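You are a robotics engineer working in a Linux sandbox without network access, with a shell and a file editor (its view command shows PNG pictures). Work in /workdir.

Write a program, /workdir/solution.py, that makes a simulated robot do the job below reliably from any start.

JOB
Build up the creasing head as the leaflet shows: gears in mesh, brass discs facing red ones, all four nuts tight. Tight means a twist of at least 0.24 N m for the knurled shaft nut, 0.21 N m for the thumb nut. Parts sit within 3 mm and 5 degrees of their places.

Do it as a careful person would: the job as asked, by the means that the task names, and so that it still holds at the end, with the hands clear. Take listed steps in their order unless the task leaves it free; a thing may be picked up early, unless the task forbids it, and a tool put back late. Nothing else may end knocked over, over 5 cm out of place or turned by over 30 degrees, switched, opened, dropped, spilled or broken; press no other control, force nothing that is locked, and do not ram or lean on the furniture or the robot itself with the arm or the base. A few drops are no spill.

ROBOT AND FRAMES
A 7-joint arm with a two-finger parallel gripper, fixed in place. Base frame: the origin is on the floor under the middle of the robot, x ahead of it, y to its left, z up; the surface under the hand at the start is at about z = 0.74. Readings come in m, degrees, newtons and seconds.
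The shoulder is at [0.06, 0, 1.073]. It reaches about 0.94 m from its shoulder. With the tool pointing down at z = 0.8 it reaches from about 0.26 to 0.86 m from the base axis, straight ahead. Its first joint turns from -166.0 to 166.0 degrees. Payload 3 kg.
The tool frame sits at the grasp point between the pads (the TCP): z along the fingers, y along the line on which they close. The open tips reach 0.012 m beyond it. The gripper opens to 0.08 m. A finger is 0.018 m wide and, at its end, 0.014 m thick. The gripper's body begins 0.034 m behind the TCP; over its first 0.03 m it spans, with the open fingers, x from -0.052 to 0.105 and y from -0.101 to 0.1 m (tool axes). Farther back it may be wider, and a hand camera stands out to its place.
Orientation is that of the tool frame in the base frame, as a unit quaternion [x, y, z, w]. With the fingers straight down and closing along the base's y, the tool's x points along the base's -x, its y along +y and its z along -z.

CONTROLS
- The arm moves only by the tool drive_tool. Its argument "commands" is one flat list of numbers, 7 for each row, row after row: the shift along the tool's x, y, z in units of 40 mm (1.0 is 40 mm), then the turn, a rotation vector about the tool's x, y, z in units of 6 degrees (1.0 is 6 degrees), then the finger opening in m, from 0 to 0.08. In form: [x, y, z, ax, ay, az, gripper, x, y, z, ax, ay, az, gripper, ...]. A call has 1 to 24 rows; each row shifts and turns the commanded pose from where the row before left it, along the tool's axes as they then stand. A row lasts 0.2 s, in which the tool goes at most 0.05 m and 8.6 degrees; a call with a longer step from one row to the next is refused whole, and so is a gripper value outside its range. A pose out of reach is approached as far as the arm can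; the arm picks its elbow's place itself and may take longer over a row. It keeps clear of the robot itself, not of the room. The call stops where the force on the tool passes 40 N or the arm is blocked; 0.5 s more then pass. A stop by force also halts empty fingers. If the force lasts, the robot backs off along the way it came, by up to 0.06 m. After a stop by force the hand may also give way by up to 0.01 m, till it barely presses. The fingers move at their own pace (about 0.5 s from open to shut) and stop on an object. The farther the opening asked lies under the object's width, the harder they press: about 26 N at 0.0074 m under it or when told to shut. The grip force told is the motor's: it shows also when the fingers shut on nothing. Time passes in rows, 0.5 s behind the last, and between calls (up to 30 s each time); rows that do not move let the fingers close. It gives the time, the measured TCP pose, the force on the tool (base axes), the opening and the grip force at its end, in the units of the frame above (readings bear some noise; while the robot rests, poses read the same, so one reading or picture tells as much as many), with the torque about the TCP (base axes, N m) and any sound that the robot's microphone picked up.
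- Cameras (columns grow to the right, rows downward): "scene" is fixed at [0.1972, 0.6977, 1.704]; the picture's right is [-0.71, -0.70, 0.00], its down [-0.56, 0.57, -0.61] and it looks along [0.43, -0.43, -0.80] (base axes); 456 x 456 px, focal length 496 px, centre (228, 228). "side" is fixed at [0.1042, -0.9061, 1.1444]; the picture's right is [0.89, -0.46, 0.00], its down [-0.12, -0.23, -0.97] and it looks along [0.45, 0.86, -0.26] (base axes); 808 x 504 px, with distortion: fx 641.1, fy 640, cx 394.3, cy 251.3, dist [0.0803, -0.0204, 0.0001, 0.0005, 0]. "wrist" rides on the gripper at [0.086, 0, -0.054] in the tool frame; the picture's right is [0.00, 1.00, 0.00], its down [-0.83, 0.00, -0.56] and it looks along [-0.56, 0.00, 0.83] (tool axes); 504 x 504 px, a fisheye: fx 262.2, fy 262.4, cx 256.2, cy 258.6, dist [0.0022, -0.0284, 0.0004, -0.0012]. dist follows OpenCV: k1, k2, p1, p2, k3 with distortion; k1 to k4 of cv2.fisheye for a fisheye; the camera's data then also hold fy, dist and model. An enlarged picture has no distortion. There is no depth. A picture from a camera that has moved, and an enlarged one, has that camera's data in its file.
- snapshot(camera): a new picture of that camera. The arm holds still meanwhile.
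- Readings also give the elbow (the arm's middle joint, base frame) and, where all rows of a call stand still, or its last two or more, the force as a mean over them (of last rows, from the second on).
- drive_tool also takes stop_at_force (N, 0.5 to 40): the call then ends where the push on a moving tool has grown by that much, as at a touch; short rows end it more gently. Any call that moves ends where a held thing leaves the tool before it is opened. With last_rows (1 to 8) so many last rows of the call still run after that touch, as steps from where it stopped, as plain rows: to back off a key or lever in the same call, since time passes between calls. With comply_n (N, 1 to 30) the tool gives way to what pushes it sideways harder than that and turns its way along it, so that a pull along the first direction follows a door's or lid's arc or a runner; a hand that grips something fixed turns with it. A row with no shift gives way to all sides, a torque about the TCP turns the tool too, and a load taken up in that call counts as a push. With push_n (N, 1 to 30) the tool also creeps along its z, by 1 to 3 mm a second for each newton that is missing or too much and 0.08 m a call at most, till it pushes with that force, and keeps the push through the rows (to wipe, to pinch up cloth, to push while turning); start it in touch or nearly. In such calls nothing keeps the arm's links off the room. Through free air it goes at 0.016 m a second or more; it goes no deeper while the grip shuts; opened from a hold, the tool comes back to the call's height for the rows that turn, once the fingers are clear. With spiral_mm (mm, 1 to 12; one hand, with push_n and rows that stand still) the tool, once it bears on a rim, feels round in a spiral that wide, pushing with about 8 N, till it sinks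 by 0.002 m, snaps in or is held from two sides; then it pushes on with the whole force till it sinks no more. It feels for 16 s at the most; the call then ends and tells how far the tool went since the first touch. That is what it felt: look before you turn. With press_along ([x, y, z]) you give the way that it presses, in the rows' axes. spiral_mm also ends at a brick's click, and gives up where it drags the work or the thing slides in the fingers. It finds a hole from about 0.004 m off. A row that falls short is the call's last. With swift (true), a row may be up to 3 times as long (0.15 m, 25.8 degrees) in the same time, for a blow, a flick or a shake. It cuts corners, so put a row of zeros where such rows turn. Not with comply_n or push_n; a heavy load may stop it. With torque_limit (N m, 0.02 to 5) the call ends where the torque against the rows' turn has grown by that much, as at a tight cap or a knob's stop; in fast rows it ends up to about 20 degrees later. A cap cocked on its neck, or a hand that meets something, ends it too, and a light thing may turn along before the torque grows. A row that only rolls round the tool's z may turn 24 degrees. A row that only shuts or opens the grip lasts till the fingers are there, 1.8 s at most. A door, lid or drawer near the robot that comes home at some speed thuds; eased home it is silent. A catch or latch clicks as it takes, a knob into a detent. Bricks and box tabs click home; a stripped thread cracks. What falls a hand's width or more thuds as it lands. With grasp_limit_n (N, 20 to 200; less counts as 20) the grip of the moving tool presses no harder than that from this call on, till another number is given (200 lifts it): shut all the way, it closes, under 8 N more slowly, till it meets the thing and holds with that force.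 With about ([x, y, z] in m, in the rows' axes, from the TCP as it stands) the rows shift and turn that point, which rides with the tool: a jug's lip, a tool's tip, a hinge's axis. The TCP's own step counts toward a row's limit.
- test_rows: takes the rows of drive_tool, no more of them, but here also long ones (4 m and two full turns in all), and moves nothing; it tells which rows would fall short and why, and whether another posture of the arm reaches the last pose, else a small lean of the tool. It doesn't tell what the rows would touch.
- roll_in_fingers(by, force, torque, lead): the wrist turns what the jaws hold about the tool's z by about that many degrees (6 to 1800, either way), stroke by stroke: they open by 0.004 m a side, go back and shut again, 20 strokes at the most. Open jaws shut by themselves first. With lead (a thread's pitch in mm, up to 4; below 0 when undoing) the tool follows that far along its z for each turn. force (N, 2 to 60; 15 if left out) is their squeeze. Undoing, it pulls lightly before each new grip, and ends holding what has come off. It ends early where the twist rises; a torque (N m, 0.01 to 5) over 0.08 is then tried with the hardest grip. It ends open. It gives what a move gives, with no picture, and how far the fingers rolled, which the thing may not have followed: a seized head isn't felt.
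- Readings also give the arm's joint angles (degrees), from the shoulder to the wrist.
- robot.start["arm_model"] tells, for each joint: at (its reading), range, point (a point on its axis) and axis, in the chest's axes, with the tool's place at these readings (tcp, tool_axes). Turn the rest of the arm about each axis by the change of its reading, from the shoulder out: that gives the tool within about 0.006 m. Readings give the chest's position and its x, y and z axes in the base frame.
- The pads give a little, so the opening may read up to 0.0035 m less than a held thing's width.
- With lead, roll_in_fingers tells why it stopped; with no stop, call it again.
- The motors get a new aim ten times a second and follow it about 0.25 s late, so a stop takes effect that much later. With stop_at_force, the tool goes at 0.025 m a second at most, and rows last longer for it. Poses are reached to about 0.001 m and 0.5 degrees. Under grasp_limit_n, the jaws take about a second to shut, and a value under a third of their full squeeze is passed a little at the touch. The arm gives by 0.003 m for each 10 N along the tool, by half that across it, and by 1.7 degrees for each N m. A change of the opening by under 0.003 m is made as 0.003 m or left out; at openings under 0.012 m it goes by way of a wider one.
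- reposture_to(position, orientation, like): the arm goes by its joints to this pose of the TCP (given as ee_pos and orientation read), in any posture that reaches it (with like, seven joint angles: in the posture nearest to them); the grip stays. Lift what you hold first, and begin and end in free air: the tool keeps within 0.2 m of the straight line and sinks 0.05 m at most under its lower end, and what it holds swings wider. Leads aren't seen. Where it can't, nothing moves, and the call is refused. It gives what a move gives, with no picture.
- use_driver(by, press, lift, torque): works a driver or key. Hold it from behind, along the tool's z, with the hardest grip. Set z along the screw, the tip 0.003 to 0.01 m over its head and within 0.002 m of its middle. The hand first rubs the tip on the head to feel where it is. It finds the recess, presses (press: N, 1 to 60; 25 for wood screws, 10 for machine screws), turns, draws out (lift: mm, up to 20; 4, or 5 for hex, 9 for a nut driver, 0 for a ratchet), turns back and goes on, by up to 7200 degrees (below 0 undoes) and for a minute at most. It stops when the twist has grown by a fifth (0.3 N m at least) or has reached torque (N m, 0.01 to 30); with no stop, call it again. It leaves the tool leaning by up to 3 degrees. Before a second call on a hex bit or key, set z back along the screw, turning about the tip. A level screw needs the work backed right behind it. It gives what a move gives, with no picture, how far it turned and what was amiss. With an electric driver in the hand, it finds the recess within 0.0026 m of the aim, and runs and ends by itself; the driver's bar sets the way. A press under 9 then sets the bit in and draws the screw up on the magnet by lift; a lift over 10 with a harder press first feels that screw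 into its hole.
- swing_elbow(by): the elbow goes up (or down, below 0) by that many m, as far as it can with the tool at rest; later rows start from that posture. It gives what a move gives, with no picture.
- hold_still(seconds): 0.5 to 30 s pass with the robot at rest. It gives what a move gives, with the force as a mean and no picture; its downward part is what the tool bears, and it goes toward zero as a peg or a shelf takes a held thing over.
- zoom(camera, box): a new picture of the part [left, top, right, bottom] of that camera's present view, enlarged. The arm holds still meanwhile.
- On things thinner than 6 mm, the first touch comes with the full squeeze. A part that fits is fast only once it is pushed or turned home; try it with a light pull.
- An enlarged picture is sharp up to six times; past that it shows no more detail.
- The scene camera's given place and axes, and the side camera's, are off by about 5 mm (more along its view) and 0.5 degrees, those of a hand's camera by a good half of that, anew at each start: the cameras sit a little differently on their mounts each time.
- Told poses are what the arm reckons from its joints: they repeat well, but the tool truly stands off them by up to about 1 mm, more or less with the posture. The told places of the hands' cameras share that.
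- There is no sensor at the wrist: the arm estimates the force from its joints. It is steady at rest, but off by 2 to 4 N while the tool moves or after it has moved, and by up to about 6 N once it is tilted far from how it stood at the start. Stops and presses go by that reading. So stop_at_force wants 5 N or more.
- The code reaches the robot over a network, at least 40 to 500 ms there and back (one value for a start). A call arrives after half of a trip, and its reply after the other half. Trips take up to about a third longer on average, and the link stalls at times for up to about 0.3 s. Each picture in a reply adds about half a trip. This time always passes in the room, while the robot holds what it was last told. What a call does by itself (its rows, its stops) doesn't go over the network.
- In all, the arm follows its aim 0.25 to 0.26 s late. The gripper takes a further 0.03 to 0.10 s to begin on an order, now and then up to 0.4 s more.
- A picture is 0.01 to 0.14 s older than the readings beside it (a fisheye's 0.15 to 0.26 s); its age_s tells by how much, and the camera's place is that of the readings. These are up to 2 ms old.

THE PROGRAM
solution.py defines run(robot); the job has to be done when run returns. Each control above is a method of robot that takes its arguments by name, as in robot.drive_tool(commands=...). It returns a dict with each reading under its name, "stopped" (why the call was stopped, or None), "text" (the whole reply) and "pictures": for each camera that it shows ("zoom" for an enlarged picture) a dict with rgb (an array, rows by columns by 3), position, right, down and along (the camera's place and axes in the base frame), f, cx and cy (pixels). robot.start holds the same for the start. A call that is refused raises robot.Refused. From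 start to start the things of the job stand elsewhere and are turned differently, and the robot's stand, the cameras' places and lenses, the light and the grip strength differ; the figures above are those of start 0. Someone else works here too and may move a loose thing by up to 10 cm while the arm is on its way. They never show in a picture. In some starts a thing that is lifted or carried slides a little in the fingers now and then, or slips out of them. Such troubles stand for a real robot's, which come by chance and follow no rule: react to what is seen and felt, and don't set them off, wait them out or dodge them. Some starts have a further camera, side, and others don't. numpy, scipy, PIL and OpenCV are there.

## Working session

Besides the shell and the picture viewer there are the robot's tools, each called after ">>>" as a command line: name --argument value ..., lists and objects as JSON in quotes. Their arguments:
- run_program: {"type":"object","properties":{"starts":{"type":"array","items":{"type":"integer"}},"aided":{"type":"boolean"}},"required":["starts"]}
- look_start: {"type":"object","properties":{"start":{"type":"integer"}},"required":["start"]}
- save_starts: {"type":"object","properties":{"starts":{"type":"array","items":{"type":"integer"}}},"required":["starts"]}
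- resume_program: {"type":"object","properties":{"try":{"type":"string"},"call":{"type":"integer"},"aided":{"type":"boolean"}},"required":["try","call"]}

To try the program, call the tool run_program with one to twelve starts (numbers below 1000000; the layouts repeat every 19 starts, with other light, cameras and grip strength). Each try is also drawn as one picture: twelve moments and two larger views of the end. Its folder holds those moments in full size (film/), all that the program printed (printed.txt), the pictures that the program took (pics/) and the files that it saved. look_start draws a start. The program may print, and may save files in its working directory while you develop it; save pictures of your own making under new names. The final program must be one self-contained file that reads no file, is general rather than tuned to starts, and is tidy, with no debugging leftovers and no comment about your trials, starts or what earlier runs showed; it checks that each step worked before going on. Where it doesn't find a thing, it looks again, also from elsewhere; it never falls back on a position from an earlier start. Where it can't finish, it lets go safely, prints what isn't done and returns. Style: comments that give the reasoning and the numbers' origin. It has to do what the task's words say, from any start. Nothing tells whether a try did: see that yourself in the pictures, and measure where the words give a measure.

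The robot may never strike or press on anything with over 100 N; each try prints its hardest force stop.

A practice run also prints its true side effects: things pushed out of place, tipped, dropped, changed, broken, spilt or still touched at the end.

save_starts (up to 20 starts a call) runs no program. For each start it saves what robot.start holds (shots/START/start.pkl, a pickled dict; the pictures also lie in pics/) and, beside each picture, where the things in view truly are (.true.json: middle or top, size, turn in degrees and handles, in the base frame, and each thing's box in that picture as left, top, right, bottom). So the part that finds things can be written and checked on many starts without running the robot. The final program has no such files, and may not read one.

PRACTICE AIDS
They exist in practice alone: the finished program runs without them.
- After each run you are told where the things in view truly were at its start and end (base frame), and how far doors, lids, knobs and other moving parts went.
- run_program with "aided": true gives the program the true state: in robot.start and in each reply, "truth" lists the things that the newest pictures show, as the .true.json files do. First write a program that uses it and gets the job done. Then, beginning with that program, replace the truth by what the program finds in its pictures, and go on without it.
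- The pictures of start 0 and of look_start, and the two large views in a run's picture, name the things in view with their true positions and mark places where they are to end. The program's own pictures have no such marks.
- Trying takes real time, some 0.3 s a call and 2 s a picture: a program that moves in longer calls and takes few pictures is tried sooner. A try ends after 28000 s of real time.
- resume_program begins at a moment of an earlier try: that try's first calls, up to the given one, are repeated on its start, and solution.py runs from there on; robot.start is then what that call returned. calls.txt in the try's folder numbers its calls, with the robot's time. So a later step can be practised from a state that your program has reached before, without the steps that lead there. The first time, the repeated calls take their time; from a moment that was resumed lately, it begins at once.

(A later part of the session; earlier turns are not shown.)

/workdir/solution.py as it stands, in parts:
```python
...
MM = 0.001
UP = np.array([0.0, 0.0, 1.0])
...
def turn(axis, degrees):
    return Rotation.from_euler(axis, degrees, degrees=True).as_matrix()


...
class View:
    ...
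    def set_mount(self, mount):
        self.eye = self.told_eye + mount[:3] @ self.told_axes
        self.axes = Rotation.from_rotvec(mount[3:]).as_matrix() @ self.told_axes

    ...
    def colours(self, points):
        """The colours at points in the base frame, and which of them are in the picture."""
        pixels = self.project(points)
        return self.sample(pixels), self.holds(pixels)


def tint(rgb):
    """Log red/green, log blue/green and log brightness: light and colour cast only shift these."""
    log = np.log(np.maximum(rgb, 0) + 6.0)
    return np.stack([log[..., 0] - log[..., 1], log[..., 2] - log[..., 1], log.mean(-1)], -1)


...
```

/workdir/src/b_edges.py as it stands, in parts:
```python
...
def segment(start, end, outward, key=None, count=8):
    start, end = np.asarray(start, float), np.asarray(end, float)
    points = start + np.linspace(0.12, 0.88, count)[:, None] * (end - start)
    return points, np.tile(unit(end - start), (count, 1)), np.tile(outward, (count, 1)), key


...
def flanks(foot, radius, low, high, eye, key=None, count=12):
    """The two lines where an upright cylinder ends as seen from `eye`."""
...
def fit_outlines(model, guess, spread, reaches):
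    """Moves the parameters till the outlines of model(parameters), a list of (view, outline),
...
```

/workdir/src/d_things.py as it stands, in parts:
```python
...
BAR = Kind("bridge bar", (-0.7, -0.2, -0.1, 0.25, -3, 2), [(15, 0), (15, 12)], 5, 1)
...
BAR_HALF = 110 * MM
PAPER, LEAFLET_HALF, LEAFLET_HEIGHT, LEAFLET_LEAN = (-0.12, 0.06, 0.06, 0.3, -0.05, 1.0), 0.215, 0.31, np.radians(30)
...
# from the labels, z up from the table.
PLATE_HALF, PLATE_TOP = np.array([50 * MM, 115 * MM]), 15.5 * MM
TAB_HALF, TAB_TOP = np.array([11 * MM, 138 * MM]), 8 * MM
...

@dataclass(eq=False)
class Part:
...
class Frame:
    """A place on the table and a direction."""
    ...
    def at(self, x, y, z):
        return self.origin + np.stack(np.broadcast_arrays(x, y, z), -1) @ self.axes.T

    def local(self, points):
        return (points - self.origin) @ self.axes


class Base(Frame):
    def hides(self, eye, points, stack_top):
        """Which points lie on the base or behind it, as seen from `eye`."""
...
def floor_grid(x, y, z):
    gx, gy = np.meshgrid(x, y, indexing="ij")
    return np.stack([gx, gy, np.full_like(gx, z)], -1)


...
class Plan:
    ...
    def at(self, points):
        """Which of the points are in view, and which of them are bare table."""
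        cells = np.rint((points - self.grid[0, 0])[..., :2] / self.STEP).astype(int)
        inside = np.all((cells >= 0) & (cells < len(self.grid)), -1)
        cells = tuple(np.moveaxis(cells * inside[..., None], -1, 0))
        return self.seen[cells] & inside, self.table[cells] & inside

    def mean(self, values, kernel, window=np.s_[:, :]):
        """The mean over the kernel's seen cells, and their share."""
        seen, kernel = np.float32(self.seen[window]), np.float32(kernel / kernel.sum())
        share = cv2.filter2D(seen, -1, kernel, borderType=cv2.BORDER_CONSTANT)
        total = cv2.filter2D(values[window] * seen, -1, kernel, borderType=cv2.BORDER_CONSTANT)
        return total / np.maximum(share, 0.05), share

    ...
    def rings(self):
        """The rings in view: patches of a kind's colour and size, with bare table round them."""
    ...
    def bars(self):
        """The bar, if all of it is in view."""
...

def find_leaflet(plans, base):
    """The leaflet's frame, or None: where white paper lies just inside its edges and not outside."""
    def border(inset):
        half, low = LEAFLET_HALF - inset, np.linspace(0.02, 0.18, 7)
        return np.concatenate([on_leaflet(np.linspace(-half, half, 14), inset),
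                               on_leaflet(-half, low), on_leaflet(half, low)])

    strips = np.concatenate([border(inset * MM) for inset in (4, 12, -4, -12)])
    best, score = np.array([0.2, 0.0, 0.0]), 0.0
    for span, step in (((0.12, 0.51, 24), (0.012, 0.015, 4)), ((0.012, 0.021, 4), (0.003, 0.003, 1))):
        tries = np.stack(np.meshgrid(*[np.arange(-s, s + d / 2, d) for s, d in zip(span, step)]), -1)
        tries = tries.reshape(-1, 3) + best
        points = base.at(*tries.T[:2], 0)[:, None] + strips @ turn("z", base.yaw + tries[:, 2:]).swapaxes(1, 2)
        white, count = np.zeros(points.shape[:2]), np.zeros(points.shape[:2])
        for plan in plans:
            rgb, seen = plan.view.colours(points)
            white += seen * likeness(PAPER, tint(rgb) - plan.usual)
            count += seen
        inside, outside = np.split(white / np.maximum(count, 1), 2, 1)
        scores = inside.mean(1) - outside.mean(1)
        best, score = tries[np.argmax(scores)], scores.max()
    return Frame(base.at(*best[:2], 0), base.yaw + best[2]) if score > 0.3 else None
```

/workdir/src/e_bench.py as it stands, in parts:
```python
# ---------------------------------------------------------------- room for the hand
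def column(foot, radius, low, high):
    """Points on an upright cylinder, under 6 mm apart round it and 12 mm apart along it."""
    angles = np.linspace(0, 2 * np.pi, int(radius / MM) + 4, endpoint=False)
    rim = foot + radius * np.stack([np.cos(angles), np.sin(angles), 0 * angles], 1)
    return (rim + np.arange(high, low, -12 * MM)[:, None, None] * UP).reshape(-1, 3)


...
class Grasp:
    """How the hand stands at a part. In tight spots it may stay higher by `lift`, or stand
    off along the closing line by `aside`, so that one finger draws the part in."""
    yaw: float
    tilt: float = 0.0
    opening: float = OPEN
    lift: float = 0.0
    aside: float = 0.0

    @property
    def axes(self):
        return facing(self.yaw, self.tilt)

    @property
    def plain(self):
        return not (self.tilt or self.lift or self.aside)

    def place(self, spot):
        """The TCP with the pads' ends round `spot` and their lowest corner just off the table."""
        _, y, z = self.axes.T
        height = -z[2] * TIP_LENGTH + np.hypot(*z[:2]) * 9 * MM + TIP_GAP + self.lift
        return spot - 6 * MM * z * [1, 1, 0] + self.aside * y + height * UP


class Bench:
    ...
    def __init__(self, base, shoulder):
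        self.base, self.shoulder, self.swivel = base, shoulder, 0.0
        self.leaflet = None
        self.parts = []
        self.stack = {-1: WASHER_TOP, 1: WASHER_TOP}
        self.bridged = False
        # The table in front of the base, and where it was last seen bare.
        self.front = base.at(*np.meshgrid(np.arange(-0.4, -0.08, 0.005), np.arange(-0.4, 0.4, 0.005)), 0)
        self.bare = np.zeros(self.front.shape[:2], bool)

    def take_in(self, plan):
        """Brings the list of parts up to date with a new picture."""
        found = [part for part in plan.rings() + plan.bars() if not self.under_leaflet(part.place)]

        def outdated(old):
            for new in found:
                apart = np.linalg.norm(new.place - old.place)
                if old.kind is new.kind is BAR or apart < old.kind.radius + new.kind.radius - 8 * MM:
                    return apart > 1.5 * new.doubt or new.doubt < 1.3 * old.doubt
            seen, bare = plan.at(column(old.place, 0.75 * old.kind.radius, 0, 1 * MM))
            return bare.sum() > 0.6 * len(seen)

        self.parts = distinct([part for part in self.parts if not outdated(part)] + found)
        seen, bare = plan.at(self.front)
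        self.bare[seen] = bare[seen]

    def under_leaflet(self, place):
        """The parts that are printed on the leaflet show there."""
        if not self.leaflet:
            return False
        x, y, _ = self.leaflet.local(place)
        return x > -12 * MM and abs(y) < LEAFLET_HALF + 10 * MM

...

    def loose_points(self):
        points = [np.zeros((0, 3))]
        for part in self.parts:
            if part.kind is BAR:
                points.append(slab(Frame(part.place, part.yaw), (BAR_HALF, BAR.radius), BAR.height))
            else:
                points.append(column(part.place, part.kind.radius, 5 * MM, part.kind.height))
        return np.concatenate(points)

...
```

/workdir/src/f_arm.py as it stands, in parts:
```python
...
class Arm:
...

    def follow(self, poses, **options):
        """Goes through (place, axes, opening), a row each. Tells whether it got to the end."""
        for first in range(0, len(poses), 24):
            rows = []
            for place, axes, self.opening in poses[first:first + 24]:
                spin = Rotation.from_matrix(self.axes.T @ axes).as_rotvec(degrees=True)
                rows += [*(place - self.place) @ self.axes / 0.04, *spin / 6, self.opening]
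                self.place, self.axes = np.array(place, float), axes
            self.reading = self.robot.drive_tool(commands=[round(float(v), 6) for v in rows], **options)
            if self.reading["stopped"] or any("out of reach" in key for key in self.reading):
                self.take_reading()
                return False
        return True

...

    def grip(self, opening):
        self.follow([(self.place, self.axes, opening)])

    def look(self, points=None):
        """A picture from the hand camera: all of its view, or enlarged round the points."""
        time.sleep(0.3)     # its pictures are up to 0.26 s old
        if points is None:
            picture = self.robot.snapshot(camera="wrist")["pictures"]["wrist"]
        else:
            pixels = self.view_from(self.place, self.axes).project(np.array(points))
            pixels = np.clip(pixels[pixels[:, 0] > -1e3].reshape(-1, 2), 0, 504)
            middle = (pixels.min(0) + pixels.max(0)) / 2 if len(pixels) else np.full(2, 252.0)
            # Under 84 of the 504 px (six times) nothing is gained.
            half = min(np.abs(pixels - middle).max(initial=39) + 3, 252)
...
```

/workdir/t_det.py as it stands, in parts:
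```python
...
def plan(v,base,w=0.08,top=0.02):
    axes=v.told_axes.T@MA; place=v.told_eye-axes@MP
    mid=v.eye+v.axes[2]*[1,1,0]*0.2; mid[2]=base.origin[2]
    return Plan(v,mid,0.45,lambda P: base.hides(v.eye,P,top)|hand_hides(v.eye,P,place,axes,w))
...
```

View /workdir/v/a.png

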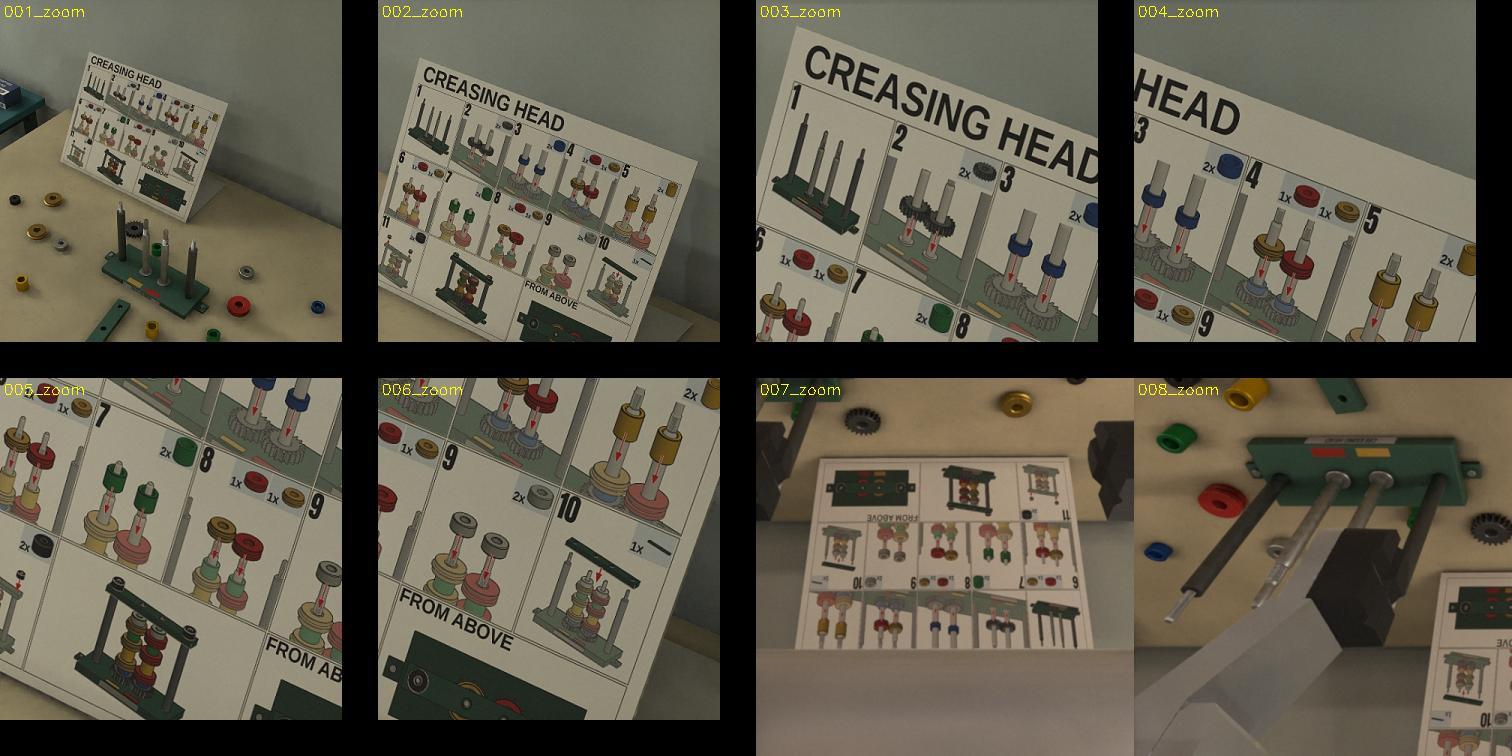

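```bash
cd /workdir; mkdir -p old; mv src/arm0.py src/test*.py old/
cat > src/h_base.py <<'EOF'


# ---------------------------------------------------------------- finding the base
def patches(mask, grid):
    """The middles of the mask's patches that are about as large as a label."""
    _, _, stats, middles = cv2.connectedComponentsWithStats(np.uint8(mask))
    step = grid[1, 0, 0] - grid[0, 0, 0]
    return [grid[0, 0] + step * np.array([middle[1], middle[0], 0])
            for area, middle in zip(stats[1:, 4] * step ** 2, middles[1:]) if 1e-4 <= area <= 9e-4]


def spot_base(view, table):
    """Looks for a red and a yellow label side by side at the edge of a green plate.
    Gives the share of the plate that shows green and the base, or None."""
    grid = floor_grid(np.arange(-0.3, 1.1, 0.002), np.arange(-1.0, 1.0, 0.002), table + PLATE_TOP)
    rgb, seen = view.colours(grid)
    red, blue, _ = np.moveaxis(tint(rgb), -1, 0)
    yellows = patches(seen & (blue < -0.55) & (red > 0.1) & (red < 0.5), grid)
    plate = np.meshgrid(np.linspace(-0.025, 0.04, 8), np.linspace(-0.1, 0.1, 25))
    most, best = 0.35, None
    for first in patches(seen & (red > 0.5), grid):
        for second in yellows:
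            span = second - first
            if abs(np.linalg.norm(span) - 2 * SHAFT_Y) < 10 * MM:
                labels = Frame((first + second) / 2, np.degrees(np.arctan2(-span[0], span[1])))
                base = Base(labels.at(-LABEL_X.mean(), 0, -PLATE_TOP), labels.yaw)
                rgb, shown = view.colours(base.at(*plate, PLATE_TOP))
                share = np.mean(shown & (tint(rgb)[..., 0] < -0.12) & (tint(rgb)[..., 1] < -0.05))
                if share > most:
                    most, best = share, base
    return most, best


def base_outline(base, eye):
    """The edges of the bare base: labels, plate, washers and uprights."""
    x, y, _ = base.axes.T
    round_about = np.linspace(0, 2 * np.pi, 20, endpoint=False)
    outline = []
    for side in (-1, 1):
        label = base.at(LABEL_X[:, None], side * LABEL_Y, PLATE_TOP)
        for k, out in enumerate((-1, 1)):
            outline += [segment(*label[k], out * x, LESS_RED, 12), segment(*label[:, k], out * side * y, LESS_RED, 6)]
        ends = np.array([-1, 1])
        outline += [segment(*base.at(side * PLATE_HALF[0], ends * PLATE_HALF[1], PLATE_RIM), side * x, -LESS_RED, 20),
                    segment(*base.at(ends * PLATE_HALF[0], side * PLATE_HALF[1], PLATE_RIM), side * y, -LESS_RED, 10)]
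        shaft, post = base.at(0, side * SHAFT_Y, 0), base.at(0, side * POST_Y, 0)
        outline += flanks(post, POST_RADIUS, PLATE_TOP + 10 * MM, POST_TOP, eye, BRIGHTER, 16)
        outline += flanks(shaft, SHAFT_RADIUS, PLATE_TOP, STACK_TOP - 4 * MM, eye, None, 10)
        outline += [arc(shaft + WASHER_RIM * UP, WASHER_RADIUS, round_about, -BRIGHTER),
                    arc(shaft + SHAFT_TOP * UP, SHAFT_TIP, round_about),
                    arc(post + STUD_TOP * UP, STUD_TIP, round_about), arc(post + POST_TOP * UP, POST_RADIUS, round_about)]
    return outline


def calibrate(views, base, mount, height_known):
    """Fits the base's place and the hand camera's mount to pictures taken with the hand turned
    various ways. Gives both, and the share of the base's edges that were found."""
    def model(values):
        for view in views:
            view.set_mount(values[:6])
        return [(view, base_outline(Base(values[6:9], values[9]), view.eye)) for view in views]

    spread = [3 * MM] * 3 + [0.005] * 3 + [5 * MM, 5 * MM, 0.01 * MM if height_known else 2 * MM, 1.0]
    values, hits = fit_outlines(model, [*mount, *base.origin, base.yaw], spread, [10, 8, 6, 4, 3, 2, 2])
    return Base(values[6:9], values[9]), values[:6], np.concatenate(hits).mean()
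EOF
python3 - <<'EOF'
import re
p='/workdir/src/d_things.py'; s=open(p).read()
old=s[s.index("PLATE_HALF, PLATE_TOP ="):s.index("@dataclass(eq=False)")]
new='''PLATE_HALF, PLATE_RIM, PLATE_TOP = MM * np.array([50.1, 115.1]), 12.5 * MM, 15.3 * MM
TAB_HALF, TAB_TOP = MM * np.array([11, 138]), 8 * MM
LABEL_X, LABEL_Y = MM * np.array([-46.15, -33.85]), MM * np.array([6.85, 43.2])
WASHER_RADIUS, WASHER_RIM, WASHER_TOP, STACK_TOP = 14 * MM, 18.1 * MM, 20 * MM, 134 * MM
SHAFT_Y, SHAFT_RADIUS, SHAFT_TIP, SHAFT_TOP = 25 * MM, 8 * MM, 3.5 * MM, 174 * MM
POST_Y, POST_RADIUS, POST_TOP = 92 * MM, 8.7 * MM, 158.8 * MM
STUD_RADIUS, STUD_TIP, STUD_TOP = 4 * MM, 2.8 * MM, 186 * MM


'''
s=s.replace(old,new)
s=s.replace('''def find_leaflet(plans, base):''','''def leaflet_hides(leaflet, eye, points):
    """Which points lie behind the leaflet, with 12 mm to spare round its edges."""
    face = leaflet.axes @ turn("y", np.degrees(LEAFLET_LEAN))
    eye, rays = (eye - leaflet.origin) @ face, (points - eye) @ face
    share = -eye[0] / np.where(np.abs(rays[..., :1]) > 1e-9, rays[..., :1], 1e-9)
    _, along, up = np.moveaxis(eye + share * rays, -1, 0)
    within = (np.abs(along) < LEAFLET_HALF + 12 * MM) & (up < LEAFLET_HEIGHT + 12 * MM)
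    return within & (share[..., 0] > 0) & (share[..., 0] < 1.02)


def find_leaflet(plans, base):''')
open(p,'w').write(s)

p='/workdir/src/e_bench.py'; s=open(p).read()
s=s.replace('''        found = [part for part in plan.rings() + plan.bars() if not self.under_leaflet(part.place)]
''','''        found = plan.rings() + plan.bars()
''')
old=s[s.index("    def under_leaflet"):s.index("    def loose_points")]
new='''    def hides(self, eye, points):
        hidden = self.base.hides(eye, points, max(self.stack.values()))
        return hidden | leaflet_hides(self.leaflet, eye, points) if self.leaflet else hidden

    def free_spots(self, kind, near):
        """Where a part could be put down: in front of the base, within easy reach, with bare
        table all round it. The nearest come first. The bar is to lie along the base."""
        taken = ~self.bare
        for x, y, _ in self.base.local(self.loose_points()):
            taken[np.abs(FRONT_X - x) < FRONT_STEP] |= np.abs(FRONT_Y - y) < FRONT_STEP
        free = cv2.distanceTransform(np.pad(np.uint8(~taken), 1), cv2.DIST_L2, 5)[1:-1, 1:-1] * FRONT_STEP
        if kind is BAR:
            free = cv2.erode(free, np.ones((1, int(2 * (BAR_HALF - BAR.radius) / FRONT_STEP))))
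        spots, free = self.front[::3, ::3].reshape(-1, 3), free[::3, ::3].ravel() - kind.radius
        reach = np.linalg.norm((spots - self.shoulder)[:, :2], axis=1)
        good = (free > 10 * MM) & (reach > 0.36) & (reach < 0.7) & (self.base.local(spots)[:, 0] < -0.14)
        cost = np.linalg.norm(spots - near, axis=1) + 20 * np.maximum(35 * MM - free, 0)
        return spots[good][np.argsort(cost[good])]

'''
s=s.replace(old,new)
s=s.replace('''        # The table in front of the base, and where it was last seen bare.
        self.front = base.at(*np.meshgrid(np.arange(-0.4, -0.08, 0.005), np.arange(-0.4, 0.4, 0.005)), 0)
        self.bare = np.zeros(self.front.shape[:2], bool)
''','''        self.bare = np.zeros((len(FRONT_X), len(FRONT_Y)), bool)

    @property
    def front(self):
        """The table in front of the base; `bare` tells where it was last seen so."""
        return self.base.at(FRONT_X[:, None], FRONT_Y, 0)
''')
s=s.replace('''def column(foot''','''FRONT_STEP = 5 * MM
FRONT_X, FRONT_Y = np.arange(-0.4, -0.08, FRONT_STEP), np.arange(-0.4, 0.4, FRONT_STEP)


def column(foot''',1)
open(p,'w').write(s)

p='/workdir/src/f_arm.py'; s=open(p).read()
s=s.replace('''    def follow(self''','''    @property
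    def twist(self):
        return self.reading["torque"][2]

    def follow(self''')
s=s.replace('''    def grip(self, opening):
        self.follow([(self.place, self.axes, opening)])
''','''    def grip(self, opening):
        self.follow([(self.place, self.axes, opening)])

    def roll(self, degrees, **options):
        """Turns about the tool's z, clockwise as seen from above, in rows of 24 degrees at most."""
        count = int(abs(degrees) / 23.9) + 1
        turns = turn("z", degrees * np.arange(1, count + 1)[:, None] / count)
        return self.follow([(self.place, self.axes @ turned, self.opening) for turned in turns], **options)

    def rest(self):
        """Lets the readings settle."""
        self.reading = self.robot.hold_still(seconds=0.5)
''')
open(p,'w').write(s)
EOF
sed -n 1,30p runs/011_start0/trace.txt | cut -c1-260; sed -n '/^def run/,$p' runs/011_start0/solution.py | head -60; cat runs/011_start0/printed.txt | head -40
```

```text
1 [2] hold_still {'seconds': 0.5} 131.5 [0.6606, 0.0749, 0.9003] [-0.705, 0.709, -0.001, 0.001] [-1.0, -2.1, 0.5] [0.37, -0.25, -0.03] 0.0333 26.2 [1.4, 22.4, 5.9, 115.1, -3.4, 42.6, -80.4] None {'mean force': [-0.91, -2.09, 0.42], 'stops so far': '2, the hard
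2 [4] zoom {'camera': 'wrist', 'box': [151, 281, 361, 410]}
3 [6] drive_tool {'commands': 1} 133.1 [0.6606, 0.0749, 0.9003] [0.708, -0.706, 0.001, -0.001] [-1.4, -1.3, 2.6] [0.32, -0.18, -0.04] 0.0333 25.9 [1.3, 22.4, 6.0, 115.1, -3.4, 42.6, -80.8] None {'stops so far': '2, the hardest at 79 N'}
4 [9] drive_tool {'commands': 3, 'torque_limit': 0.3} 134.4 [0.6601, 0.0752, 0.9] [-0.261, 0.965, 0.0, -0.001] [0.7, -1.0, 0.2] [0.37, -0.09, 0.01] 0.0333 25.6 [10.1, 22.3, -3.0, 115.1, 1.6, 42.6, -24.2] None {'stops so far': '2, the hardest at 79 N'}
5 [10] drive_tool {'commands': 1} 135.5 [0.66, 0.0749, 0.899] [-0.262, 0.965, -0.001, -0.001] [0.0, -1.7, 0.3] [0.37, -0.11, 0.04] 0.0443 0.1 [10.1, 22.4, -3.0, 115.1, 1.5, 42.5, -24.2] None {'mean force': [-0.01, -1.57, 0.56], 'stops so far': '2, the hardest 
6 [12] drive_tool {'commands': 5} 137.2 [0.6594, 0.0748, 0.8997] [0.967, -0.255, 0.0, 0.002] [-0.5, -0.5, 0.6] [0.17, -0.22, -0.07] 0.0443 0.1 [-9.1, 23.2, 16.9, 115.1, -10.0, 43.1, -136.7] None {'stops so far': '2, the hardest at 79 N'}
7 [12] drive_tool {'commands': 1} 138.2 [0.66, 0.0752, 0.8984] [0.966, -0.259, 0.0, 0.002] [-0.6, -1.1, 0.9] [0.18, -0.19, 0.03] 0.0443 0.0 [-9.0, 23.5, 16.8, 114.9, -10.0, 43.0, -136.1] None {'stops so far': '2, the hardest at 79 N'}
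8 [14] drive_tool {'commands': 1} 139.3 [0.6601, 0.0754, 0.8984] [0.966, -0.259, 0.0, 0.002] [-0.3, -0.1, 0.8] [0.15, -0.24, 0.04] 0.0334 25.8 [-9.0, 23.5, 16.8, 114.9, -10.0, 43.0, -136.1] None {'mean force': [-0.41, -0.47, 0.91], 'stops so far': '2, the hard
9 [17] drive_tool {'commands': 5, 'torque_limit': 0.35} 141.0 [0.6607, 0.0754, 0.8979] [-0.26, 0.965, 0.002, 0.0] [3.8, 0.1, 0.6] [0.5, -0.11, 0.09] 0.0334 26.2 [8.4, 22.6, -1.3, 115.0, 1.0, 42.5, -23.8] None {'stops so far': '2, the hardest at 79 N'}
10 [19] drive_tool {'commands': 1} 142.3 [0.6607, 0.0753, 0.898] [-0.26, 0.965, 0.002, 0.0] [0.3, -2.4, 0.1] [0.46, -0.03, 0.07] 0.0445 0.0 [8.4, 22.6, -1.3, 114.9, 1.0, 42.5, -23.8] None {'mean force': [0.21, -2.29, 0.24], 'stops so far': '2, the hardest at 7
11 [21] drive_tool {'commands': 5} 144.0 [0.6595, 0.0751, 0.8985] [0.968, -0.252, 0.001, 0.003] [0.0, -2.4, 1.0] [0.23, -0.24, -0.01] 0.0445 0.0 [-10.5, 23.6, 18.4, 115.0, -11.2, 43.1, -136.1] None {'stops so far': '2, the hardest at 79 N'}
12 [22] drive_tool {'commands': 1} 144.9 [0.6596, 0.075, 0.8986] [0.966, -0.257, 0.0, 0.003] [-0.3, -1.9, 0.0] [0.22, -0.25, 0.0] 0.0445 0.0 [-10.4, 23.6, 18.3, 115.0, -11.0, 43.1, -135.7] None {'stops so far': '2, the hardest at 79 N'}
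13 [24] drive_tool {'commands': 1} 146.7 [0.6598, 0.0753, 0.8986] [0.967, -0.256, -0.003, 0.001] [2.8, 0.1, -0.4] [0.19, -0.29, 0.02] 0.0333 25.7 [-10.6, 23.7, 18.5, 114.8, -10.7, 43.4, -136.1] None {'mean force': [1.85, -0.3, -0.22], 'stops so far': '2, the h
14 [27] drive_tool {'commands': 5, 'torque_limit': 0.35} 148.5 [0.6609, 0.0754, 0.8979] [-0.26, 0.966, 0.001, -0.001] [1.8, 0.4, 1.0] [0.3, -0.28, 0.16] 0.0333 25.9 [7.2, 22.7, 0.0, 114.9, 0.1, 42.6, -23.1] None {'stops so far': '2, the hardest at 79 N'}
15 [29] drive_tool {'commands': 1} 149.6 [0.66, 0.0748, 0.898] [-0.26, 0.966, 0.001, 0.0] [-1.3, -1.8, 1.4] [0.33, -0.22, 0.15] 0.0443 0.1 [7.1, 22.5, -0.1, 115.1, 0.2, 42.5, -23.1] None {'mean force': [-0.79, -1.45, 1.01], 'stops so far': '2, the hardest at 7
16 [31] drive_tool {'commands': 5} 151.3 [0.6597, 0.0751, 0.8981] [0.967, -0.255, -0.003, 0.002] [1.4, -1.5, 1.2] [0.23, 0.01, 0.01] 0.0443 0.1 [-9.9, 23.7, 17.8, 114.7, -10.3, 43.4, -136.5] None {'stops so far': '2, the hardest at 79 N'}
17 [32] drive_tool {'commands': 1} 152.2 [0.6597, 0.0749, 0.8981] [0.966, -0.259, -0.001, 0.001] [-0.1, -3.5, 1.0] [0.37, -0.16, 0.06] 0.0443 0.1 [-9.8, 23.6, 17.6, 114.8, -10.4, 43.2, -136.0] None {'stops so far': '2, the hardest at 79 N'}
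18 [34] drive_tool {'commands': 1} 153.8 [0.6601, 0.0753, 0.8975] [0.966, -0.259, -0.001, 0.001] [1.6, -1.2, 0.5] [0.31, -0.17, 0.06] 0.0333 25.9 [-9.8, 23.7, 17.6, 114.8, -10.4, 43.1, -135.9] None {'mean force': [1.11, -2.01, 0.7], 'stops so far': '2, the har
19 [37] drive_tool {'commands': 5, 'torque_limit': 0.35} 155.5 [0.6606, 0.0756, 0.897] [-0.26, 0.965, 0.002, 0.0] [2.8, 0.3, -0.1] [0.27, -0.25, -0.08] 0.0333 26.6 [7.8, 22.7, -0.7, 115.1, 0.7, 42.3, -23.6] None {'stops so far': '2, the hardest at 79 N'}
20 [39] drive_tool {'commands': 1} 157.1 [0.6606, 0.0755, 0.897] [-0.261, 0.965, 0.002, 0.0] [-1.3, -1.6, 0.0] [0.21, -0.21, -0.05] 0.0443 0.1 [7.8, 22.7, -0.7, 115.0, 0.7, 42.3, -23.6] None {'mean force': [-1.24, -1.54, -0.07], 'stops so far': '2, the hardest
21 [41] drive_tool {'commands': 5} 158.8 [0.6597, 0.0758, 0.8981] [0.968, -0.251, 0.0, 0.003] [-0.9, -1.0, 0.1] [0.26, -0.24, -0.02] 0.0443 0.1 [-11.2, 23.8, 19.1, 114.9, -11.6, 43.1, -135.9] None {'stops so far': '2, the hardest at 79 N'}
22 [42] drive_tool {'commands': 1} 159.7 [0.6599, 0.0754, 0.897] [0.967, -0.256, 0.0, 0.003] [-0.6, -0.2, 0.7] [0.15, -0.14, -0.03] 0.0443 0.0 [-11.0, 23.9, 19.0, 115.0, -11.5, 43.0, -135.4] None {'stops so far': '2, the hardest at 79 N'}
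23 [44] drive_tool {'commands': 1} 161.3 [0.6599, 0.0755, 0.897] [0.967, -0.256, 0.0, 0.003] [1.7, 1.1, 0.6] [0.17, -0.14, -0.04] 0.0333 26.0 [-11.0, 23.8, 19.0, 115.0, -11.5, 43.0, -135.4] None {'mean force': [0.8, 0.69, 0.65], 'stops so far': '2, the hardest
24 [47] drive_tool {'commands': 5, 'torque_limit': 0.35} 163.0 [0.6608, 0.0755, 0.8964] [-0.26, 0.965, 0.002, 0.0] [2.7, 1.3, 1.6] [0.37, -0.33, 0.14] 0.0333 26.3 [6.7, 22.8, 0.5, 114.9, 0.0, 42.4, -23.1] None {'stops so far': '2, the hardest at 79 N'}
25 [49] drive_tool {'commands': 1} 164.6 [0.6608, 0.0754, 0.8964] [-0.26, 0.965, 0.002, 0.0] [-0.6, -0.6, 1.9] [0.3, -0.32, 0.1] 0.0443 0.0 [6.7, 22.8, 0.4, 114.9, -0.1, 42.4, -23.0] None {'mean force': [-0.49, -0.37, 1.74], 'stops so far': '2, the hardest at 
26 [50] drive_tool {'commands': 5} 166.3 [0.6597, 0.075, 0.8973] [0.968, -0.251, -0.002, 0.001] [0.5, -2.7, 2.0] [0.48, -0.24, 0.0] 0.0443 0.1 [-12.5, 24.1, 20.4, 114.7, -12.0, 43.5, -135.8] None {'stops so far': '2, the hardest at 79 N'}
27 [52] drive_tool {'commands': 1} 167.2 [0.6598, 0.0744, 0.896] [0.967, -0.256, -0.003, 0.001] [0.0, -2.6, 1.5] [0.43, -0.27, 0.02] 0.0443 0.0 [-12.4, 24.2, 20.3, 114.7, -11.9, 43.3, -135.3] None {'stops so far': '2, the hardest at 79 N'}
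28 [54] drive_tool {'commands': 1} 168.8 [0.6601, 0.0752, 0.8961] [0.967, -0.256, -0.002, 0.0] [1.3, 0.4, 0.6] [0.31, -0.32, 0.01] 0.0333 26.2 [-12.4, 24.3, 20.3, 114.7, -11.9, 43.3, -135.3] None {'mean force': [0.96, -0.46, 0.78], 'stops so far': '2, the hard
29 [57] drive_tool {'commands': 5, 'torque_limit': 0.35} 170.6 [0.6604, 0.0753, 0.8956] [-0.261, 0.965, 0.001, -0.001] [3.8, 0.9, -0.2] [0.2, -0.22, 0.01] 0.0333 25.4 [5.8, 22.8, 1.4, 115.0, -0.8, 42.2, -22.6] None {'stops so far': '2, the hardest at 79 N'}
30 [59] drive_tool {'commands': 1} 172.2 [0.6605, 0.0754, 0.8956] [-0.261, 0.965, 0.001, -0.001] [-0.3, -0.8, -0.3] [0.2, -0.23, -0.02] 0.0443 0.1 [5.8, 22.9, 1.4, 115.0, -0.8, 42.3, -22.6] None {'mean force': [-0.12, -0.88, -0.15], 'stops so far': '2, the har
def run(robot):
    import pickle
    st=pickle.load(open('/workdir/shots/0/start.pkl','rb'))
    robot=Trace(robot)
    a=Arm.__new__(Arm); a.robot=robot; a.opening=0.08; a.state=st; a.wrist=st['pictures']['wrist']
    v=View(a.wrist); a.cam_place = a.axes.T @ (v.eye - a.place); a.cam_axes = v.axes @ a.axes
    a.state=robot.hold_still(seconds=0.5); a.aim=(a.place,a.axes)
    B=np.array([0.6606,0.0499,0.0])
    def inhand(): time.sleep(.3); a.zoom([a.place+d for d in ([.04,0,0],[-.04,0,0],[0,.04,0],[0,-.04,0])])
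    def pick(xy,yaw,z=0.7535,tilt=0):
        a.move([*xy,0.98],facing(yaw,tilt),0.08); a.move([*xy,0.80],step=0.03); a.move([*xy,z],step=0.025,stop_at_force=10)
        a.move(a.aim[0],opening=0.0); print('held',a.state['gripper_width'],a.state['grip_force'],a.state['ee_pos'],a.state['contact_force'])
        a.move([*xy,0.98]); inhand()
    def look():
        a.move(B+[-0.03,0,0.98],facing(0)); time.sleep(.3)
        a.zoom([B+[0,s*0.07,0.76] for s in (-1,1)]+[B+[s*0.05,0,0.76] for s in (-1,1)])
    def drop(y,yaw):
        p=B+[0,y,0]
        a.move(p+[0,0,0.98],facing(yaw)); a.move(p+[0,0,0.935])
        a.move(p+[0,0,0.886],stop_at_force=8); print('down',a.state['ee_pos'],a.state['contact_force'],a.state['stopped'])
        a.move(a.aim[0],opening=0.08); print(a.state['text'][-200:])
        a.move(p+[0,0,0.98]); look()
    def nut():
        return [(t['centre'][2],t['yaw'],t['tilt']) for t in a.state.get('truth',[]) if 'knurled' in t['name']]
    def roll(deg,opening,**kw):
        n=int(np.ceil(abs(deg)/24))
        a.state=robot.drive_tool(commands=[0,0,0,0,0,deg/n/6,opening]*n,**kw)
        a.aim=(a.aim[0],a.axes if a.state['stopped'] else a.aim[1]@turn('z',deg))
    inhand()
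    p=B+[0,0.025,0]; z=a.place[2]-0.001
    a.move(p+[0,0,z],facing(90),opening=0.0)
    print(a.state['contact_force'],nut())
    roll(60,0.0,torque_limit=0.3); print(a.state['contact_force'],a.state['torque'],nut(),a.state['stopped'])
    for k in range(26):
        a.move(a.aim[0],opening=0.044); 
        roll(-120,0.044); z=max(z-0.00058,0.888); a.move(p+[0,0,z],facing(150)); a.move(a.aim[0],opening=0.0); t0=a.state['torque'][2]
        roll(120,0.0,torque_limit=0.35); s=a.state
        print(k,s['clock'],s['ee_pos'],s['contact_force'],t0,s['torque'],s['gripper_width'],nut(),s['stopped'],[ (k,v) for k,v in s.items() if 'sound' in k or 'hear' in k])
        if s['stopped']: print(s['text']); break
    inhand()
    robot.save()
[-1.4, -1.3, 2.6] [(0.891, 113.0, 0)]
[0.7, -1.0, 0.2] [0.37, -0.09, 0.01] [(0.891, 53.0, 0)] None
0 141.0 [0.6607, 0.0754, 0.8979] [3.8, 0.1, 0.6] 0.04 [0.5, -0.11, 0.09] 0.0334 [(0.89, -67.0, 0)] None []
1 148.5 [0.6609, 0.0754, 0.8979] [1.8, 0.4, 1.0] 0.02 [0.3, -0.28, 0.16] 0.0333 [(0.89, 173.0, 0)] None []
2 155.5 [0.6606, 0.0756, 0.897] [2.8, 0.3, -0.1] 0.06 [0.27, -0.25, -0.08] 0.0333 [(0.889, 53.0, 0)] None []
3 163.0 [0.6608, 0.0755, 0.8964] [2.7, 1.3, 1.6] -0.04 [0.37, -0.33, 0.14] 0.0333 [(0.889, -67.0, 0)] None []
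4 170.6 [0.6604, 0.0753, 0.8956] [3.8, 0.9, -0.2] 0.01 [0.2, -0.22, 0.01] 0.0333 [(0.888, 172.0, 0)] None []
5 177.7 [0.6608, 0.0756, 0.8951] [2.5, 0.9, -0.3] 0.18 [0.3, -0.41, 0.07] 0.0333 [(0.887, 52.0, 0)] None []
6 184.7 [0.6604, 0.0752, 0.8948] [3.3, 0.9, 0.0] 0.08 [0.44, -0.13, -0.02] 0.0333 [(0.887, -68.0, 0)] None []
7 191.3 [0.6603, 0.0754, 0.8945] [3.4, 0.0, 0.6] 0.19 [0.24, -0.19, 0.0] 0.0331 [(0.886, 171.0, 0)] None []
8 198.1 [0.6606, 0.0755, 0.8939] [4.5, -1.2, 1.3] 0.01 [0.5, -0.05, -0.12] 0.0331 [(0.886, 51.0, 0)] None []
9 205.2 [0.6612, 0.0757, 0.8924] [6.3, 0.8, 0.0] 0.06 [0.47, -0.1, 0.06] 0.0331 [(0.885, -70.0, 0)] None []
10 212.3 [0.6603, 0.0753, 0.8921] [4.0, -0.4, 0.9] 0.02 [0.29, -0.27, 0.09] 0.033 [(0.885, 169.0, 0)] None []
11 219.2 [0.6604, 0.075, 0.8912] [1.6, 0.2, -0.4] 0.06 [0.48, -0.34, 0.13] 0.033 [(0.884, 48.0, 0)] None []
12 226.6 [0.6604, 0.0752, 0.8913] [1.3, 1.2, 1.0] 0.12 [0.34, -0.32, -0.1] 0.0326 [(0.883, -73.0, 0)] None []
13 233.7 [0.6603, 0.0752, 0.8901] [2.5, 2.2, 1.6] 0.11 [0.22, -0.31, 0.09] 0.0326 [(0.883, 166.0, 0)] None []
14 241.1 [0.6605, 0.0756, 0.8894] [3.3, 0.1, 2.3] -0.06 [0.2, -0.2, 0.08] 0.0326 [(0.882, 46.0, 0)] None []
15 247.7 [0.6608, 0.0755, 0.8889] [3.3, -1.2, -0.1] 0.11 [0.38, -0.17, 0.11] 0.0326 [(0.882, -75.0, 0)] None []
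16 254.3 [0.6611, 0.0754, 0.8884] [3.6, -1.5, 0.0] 0.15 [0.45, -0.2, 0.16] 0.0326 [(0.881, 166.0, 0)] None []
17 260.6 [0.6602, 0.0751, 0.8884] [2.7, -2.6, 0.6] 0.08 [0.34, -0.17, 0.12] 0.0334 [(0.881, 118.0, 0)] stopped in row 4: the torque grew by the amount asked; the commanded pose is now the measured one []
clock: 260.6
ee_pos: [0.6602, 0.0751, 0.8884]
orientation: [0.741, -0.672, -0.002, -0.001]
contact_force: [2.7, -2.6, 0.6]
torque: [0.34, -0.17, 0.12]
gripper_width: 0.0334
grip_force: 26.1
joint angles: [-8.6, 24.5, 16.3, 115.0, -9.7, 41.8, -82.1]
elbow: [0.2639, -0.0082, 1.3281]
joints allow a turn about the tool's z of: [240.0, -150.0]
chest position: [0.0003, -0.0, 1.0729]
chest axes: [[1.0, 0.0001, -0.0001], [-0.0001, 1.0, 0.0001], [0.0001, -0.0001, 1.0]]
stops so far: 2, the hardest at 79 N
stopped in row 4: the torque grew by the amount asked; the commanded pose is now the measured one
```

>>> run_program --starts '[0]'

```text
start 0: the program ran to its end; ended at 325 s after 179 calls; force stops 1, the hardest at 40 N; side effects: none; picture: runs/018_start0/film.png
truly, at the start (base frame, m): drive gear middle [0.447, 0.356, 0.746], turned 47.0 degrees; short blue spacer middle [0.628, -0.256, 0.746], turned -30.0 degrees; brass creasing disc middle [0.493, 0.491, 0.747], turned -161.0 degrees; long yellow spacer middle [0.598, -0.153, 0.754], turned -48.0 degrees; brass creasing disc middle [0.633, 0.392, 0.747], turned -79.0 degrees; medium green spacer middle [0.56, -0.229, 0.75], turned -115.0 degrees; brass creasing disc middle [0.645, 0.288, 0.747], turned 107.0 degrees; drive gear middle [0.584, 0.173, 0.746], turned 38.0 degrees; short blue spacer middle [0.793, -0.018, 0.746], turned -140.0 degrees; red grooved disc middle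 [0.737, 0.089, 0.747], turned -109.0 degrees; long yellow spacer middle [0.685, -0.099, 0.754], turned 12.0 degrees; red grooved disc middle [0.873, 0.054, 0.747], turned -152.0 degrees; medium green spacer middle [0.734, 0.386, 0.75], turned -113.0 degrees; red grooved disc middle [0.843, -0.097, 0.747], turned 29.0 degrees; bridge bar middle [0.471, 0.045, 0.746], turned -4.0 degrees; knurled shaft nut middle [0.81, -0.331, 0.747], turned 18.0 degrees
truly, at the end (base frame, m): drive gear middle [0.66, 0.075, 0.766], turned 51.0 degrees; short blue spacer middle [0.66, 0.025, 0.778], turned -26.0 degrees; brass creasing disc middle [0.493, 0.491, 0.747], turned -161.0 degrees; long yellow spacer middle [0.598, -0.153, 0.754], turned -48.0 degrees; brass creasing disc middle [0.633, 0.392, 0.747], turned -79.0 degrees; medium green spacer middle [0.56, -0.229, 0.75], turned -115.0 degrees; brass creasing disc middle [0.66, 0.075, 0.791], turned 124.0 degrees; drive gear middle [0.66, 0.024, 0.766], turned 13.0 degrees; short blue spacer middle [0.66, 0.075, 0.778], turned -134.0 degrees; red grooved disc middle [0.737, 0.089, 0.747], turned -109.0 degrees; long yellow spacer middle [0.685, -0.099, 0.754], turned 12.0 degrees; red grooved disc middle [0.873, 0.054, 0.747], turned -152.0 degrees; medium green spacer middle [0.734, 0.386, 0.75], turned -113.0 degrees; red grooved disc middle [0.66, 0.025, 0.791], turned 16.0 degrees; bridge bar middle [0.471, 0.045, 0.746], turned -4.0 degrees; knurled shaft nut middle [0.81, -0.331, 0.747], turned 18.0 degrees
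Trying again: the brass disc has slid in the fingers.
Trying again: the brass disc has slid in the fingers.
Trying again: the brass disc slipped out of the fingers.
done 6 sim 324s real 434s
```

```bash
cd /workdir; cat runs/018_start0/log.txt; grep -v "None {" runs/018_start0/trace.txt | grep -v -e zoom -e snapshot | cut -c1-420
```

```text
[21 42s] feel_table 0.7400 was 0.7385 F [ 0.1 -1.3  1. ]
[21 42s] survey base [661.2, 49.6, 740.0] -0.01 mount [-1.4, -1.2, -6.7, -6.5, -0.2, -5.6] parts drive:2 blue:2 yellow:2 green:2 brass:3 red:3 shaft:3 thumb:2 bridge:1
[21 42s] == 0 drive gear on the red label's shaft
[21 42s] choose drive gear at [-74.8, 122.5] doubt 2.3 yaw 112 tilt 0 op 71 lift 0 aside 0 room 5.0
[25 56s]    hover drive gear share 0.70 [-0.9, -0.9, -0.0] [-0.0, 2.4]
[28 62s] take width 0.0542 grip 26.1 z 0.7534 F [-0.3 -1.1  0.4] swivel 11
[31 66s]    inspect drive gear share 0.62 [-0.1, -0.2, 0.1] [0.0, -2.2]
[35 75s] let_go z 0.8848 yaw 90.0
[38 79s]    behold drive gear share 0.58 [-0.1, 0.2, -0.3] [0.0, -4.2]
[38 79s] == 1 drive gear on the yellow label's shaft
[38 79s] choose drive gear at [-212.9, 306.2] doubt 3.0 yaw 90 tilt 0 op 71 lift 0 aside 0 room 5.0
[41 85s]    hover drive gear share 0.68 [0.3, -2.4, -0.1] [0.0, -6.8]
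[44 92s] take width 0.0538 grip 25.6 z 0.7532 F [ 0.5 -2.6  1.3] swivel 12
[47 96s]    inspect drive gear share 0.61 [-0.2, -0.3, 0.4] [-0.0, -6.9]
[51 104s] let_go z 0.8862 yaw 92.1
[54 108s]    behold drive gear share 0.55 [-0.0, 0.2, -0.7] [0.0, -2.8]
[54 108s] == 2 short blue spacer on the red label's shaft
[54 108s] choose short blue spacer at [-32.9, -309.7] doubt 7.3 yaw 90 tilt 0 op 44 lift 0 aside 0 room 5.0
[57 114s]    hover short blue spacer share 0.64 [-1.1, -1.3, -0.0] [-0.0, -0.0]
[60 120s] take width 0.0272 grip 25.2 z 0.7536 F [ 1.4 -1.4 -0.1] swivel 5
[63 124s]    inspect short blue spacer share 0.62 [0.4, -0.3, 0.3] [-0.1, 0.0]
[67 131s] let_go z 0.8865 yaw 90.0
[70 136s]    behold short blue spacer share 0.48 [0.5, -0.0, -0.2] [0.0, -0.0]
[70 136s] == 3 short blue spacer on the yellow label's shaft
[70 136s] choose short blue spacer at [135.0, -67.6] doubt 3.0 yaw 68 tilt 4 op 44 lift 0 aside 0 room 3.2
[73 141s]    hover short blue spacer share 0.75 [-1.1, -0.9, -0.0] [-0.0, -0.0]
[77 148s]    hover short blue spacer share 0.65 [-0.3, 0.3, 0.0] [-0.0, -0.0]
[80 154s] take width 0.0266 grip 25.7 z 0.754 F [ 1.  -3.1  2.7] swivel 19
[86 166s] set_down [-145.0, -85.0] z 0.7536
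[86 166s] choose short blue spacer at [-145.0, -85.0] doubt 8.0 yaw 90 tilt 0 op 44 lift 0 aside 0 room 5.0
[90 171s]    hover short blue spacer share 0.68 [-0.2, -1.3, -0.0] [-0.0, -0.0]
[93 177s] take width 0.0269 grip 25.5 z 0.7536 F [ 0.5 -0.7  0.8] swivel 10
[96 181s]    inspect short blue spacer share 0.62 [1.1, -0.3, -0.2] [-0.1, 0.0]
[100 187s] let_go z 0.886 yaw 90.0
[103 192s]    behold short blue spacer share 0.51 [-0.3, -0.1, -0.2] [-0.0, 0.0]
[103 192s] == 4 red disc on the red label's shaft
[103 192s] choose red disc at [184.1, -145.2] doubt 1.7 yaw 90 tilt 0 op 65 lift 0 aside 0 room 5.0
[106 198s]    hover red disc share 0.64 [0.3, -1.8, -0.1] [-0.0, 0.0]
[109 205s] take width 0.048 grip 26.4 z 0.7538 F [ 1.3 -1.2  1.9] swivel 31
[112 209s]    inspect red disc share 0.63 [0.2, -0.3, -0.0] [-0.6, 0.0]
[116 217s] let_go z 0.8856 yaw 90.0
[119 221s]    behold red disc share 0.49 [-0.0, -0.0, -0.5] [0.0, -0.0]
[119 221s] == 5 brass disc on the yellow label's shaft
[119 221s] choose brass disc at [-15.1, 238.4] doubt 3.2 yaw 90 tilt 0 op 65 lift 0 aside 0 room 5.0
[122 227s]    hover brass disc share 0.59 [-2.4, 0.2, 0.0] [-0.0, -0.0]
[125 233s] take width 0.047 grip 26.0 z 0.7535 F [-1.6 -1.5  1.6] swivel 31
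[128 237s]    inspect brass disc share 0.37 [-1.2, -0.1, 1.0] [0.5, 0.0]
[133 247s] set_down [-160.0, 80.0] z 0.7532
[133 247s] PRINT Trying again: the brass disc has slid in the fingers.
[136 250s] choose brass disc at [-159.8, 78.8] doubt 2.1 yaw 90 tilt 0 op 65 lift 0 aside 0 room 5.0
[139 255s]    hover brass disc share 0.50 [-0.7, -1.2, -0.0] [-0.0, 0.0]
[142 261s] take width 0.047 grip 26.0 z 0.7535 F [0.4 0.1 1. ] swivel 17
[145 266s]    inspect brass disc share 0.34 [-0.2, -0.2, 0.3] [-0.2, -0.0]
[150 277s] set_down [-145.0, -85.0] z 0.753
[150 277s] PRINT Trying again: the brass disc has slid in the fingers.
[153 280s] choose brass disc at [-144.5, -87.8] doubt 2.1 yaw 90 tilt 0 op 65 lift 0 aside 0 room 5.0
[156 285s]    hover brass disc share 0.52 [-1.3, -1.9, 0.0] [-0.0, -0.0]
[159 292s] take width 0.047 grip 25.9 z 0.7537 F [ 1.2 -0.7  1.5] swivel 17
[160 293s] PRINT Trying again: the brass disc slipped out of the fingers.
[163 296s] choose brass disc at [-144.5, -87.8] doubt 2.1 yaw 90 tilt 0 op 65 lift 0 aside 0 room 5.0
[166 300s]    hover brass disc share 0.51 [-0.1, -0.6, 0.0] [0.0, -0.0]
[169 307s] take width 0.0483 grip 26.4 z 0.754 F [ 0.5 -0.1  0.7] swivel 18
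[172 312s]    inspect brass disc share 0.43 [-0.4, -0.2, 0.1] [1.1, -0.0]
[176 319s] let_go z 0.8851 yaw 90.0
[179 324s]    behold brass disc share 0.35 [-0.2, -0.2, -0.3] [-0.0, 0.0]
20 [49] drive_tool {'commands': 14, 'stop_at_force': 7} 40.8 [0.5154, 0.1162, 0.7533] [1.0, -0.003, 0.0, -0.004] [0.1, -1.2, 1.1] [0.2, -0.28, 0.01] 0.0 18.2 [-3.7, 28.3, 13.5, 139.3, -24.8, 14.2, -147.4] stopped in row 9: the force on the tool changed by as much as was asked; the commanded pose now lies on the row's line, as far along as the tool got {'stopped in row 9': "the force on the tool changed by as much as 
85 [214] drive_tool {'commands': 9, 'stop_at_force': 7} 164.7 [0.5162, -0.035, 0.7536] [0.831, -0.555, -0.029, -0.02] [-0.3, -2.7, 0.0] [0.45, -0.16, -0.01] 0.0266 26.1 [-28.9, 28.2, 19.1, 140.8, -21.2, 15.6, -103.9] stopped in row 9: the force on the tool passed its limit at 40 N (the readings are from after the stop); the commanded pose is now the measured one {'stops so far': '1, the hardest at 40 N', 'stopped in 
149 [367] drive_tool {'commands': 9, 'stop_at_force': 7} 275.9 [0.5166, -0.0351, 0.753] [0.709, -0.705, -0.001, -0.001] [-0.1, -2.8, 1.9] [0.48, -0.16, 0.06] 0.047 26.0 [-44.6, 32.6, 31.7, 138.4, -52.3, 20.8, -57.0] stopped in row 9: the force on the tool changed by as much as was asked; the commanded pose now lies on the row's line, as far along as the tool got {'stops so far': '1, the hardest at 40 N', 'stopped in 
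160 [389] drive_tool {'commands': 6} 293.1 [0.5166, -0.0361, 0.9061] [0.708, -0.706, 0.003, -0.001] [0.2, -2.8, -0.3] [0.43, -0.06, 0.01] 0.0 18.8 [-80.8, 4.4, 75.5, 145.4, -7.8, 33.4, -89.1] stopped in row 5: the held thing left the tool; the commanded pose is now the measured one {'stops so far': '1, the hardest at 40 N', 'stopped in row 5': 'the held thing left the tool; the commanded pose is now the measured one'
```

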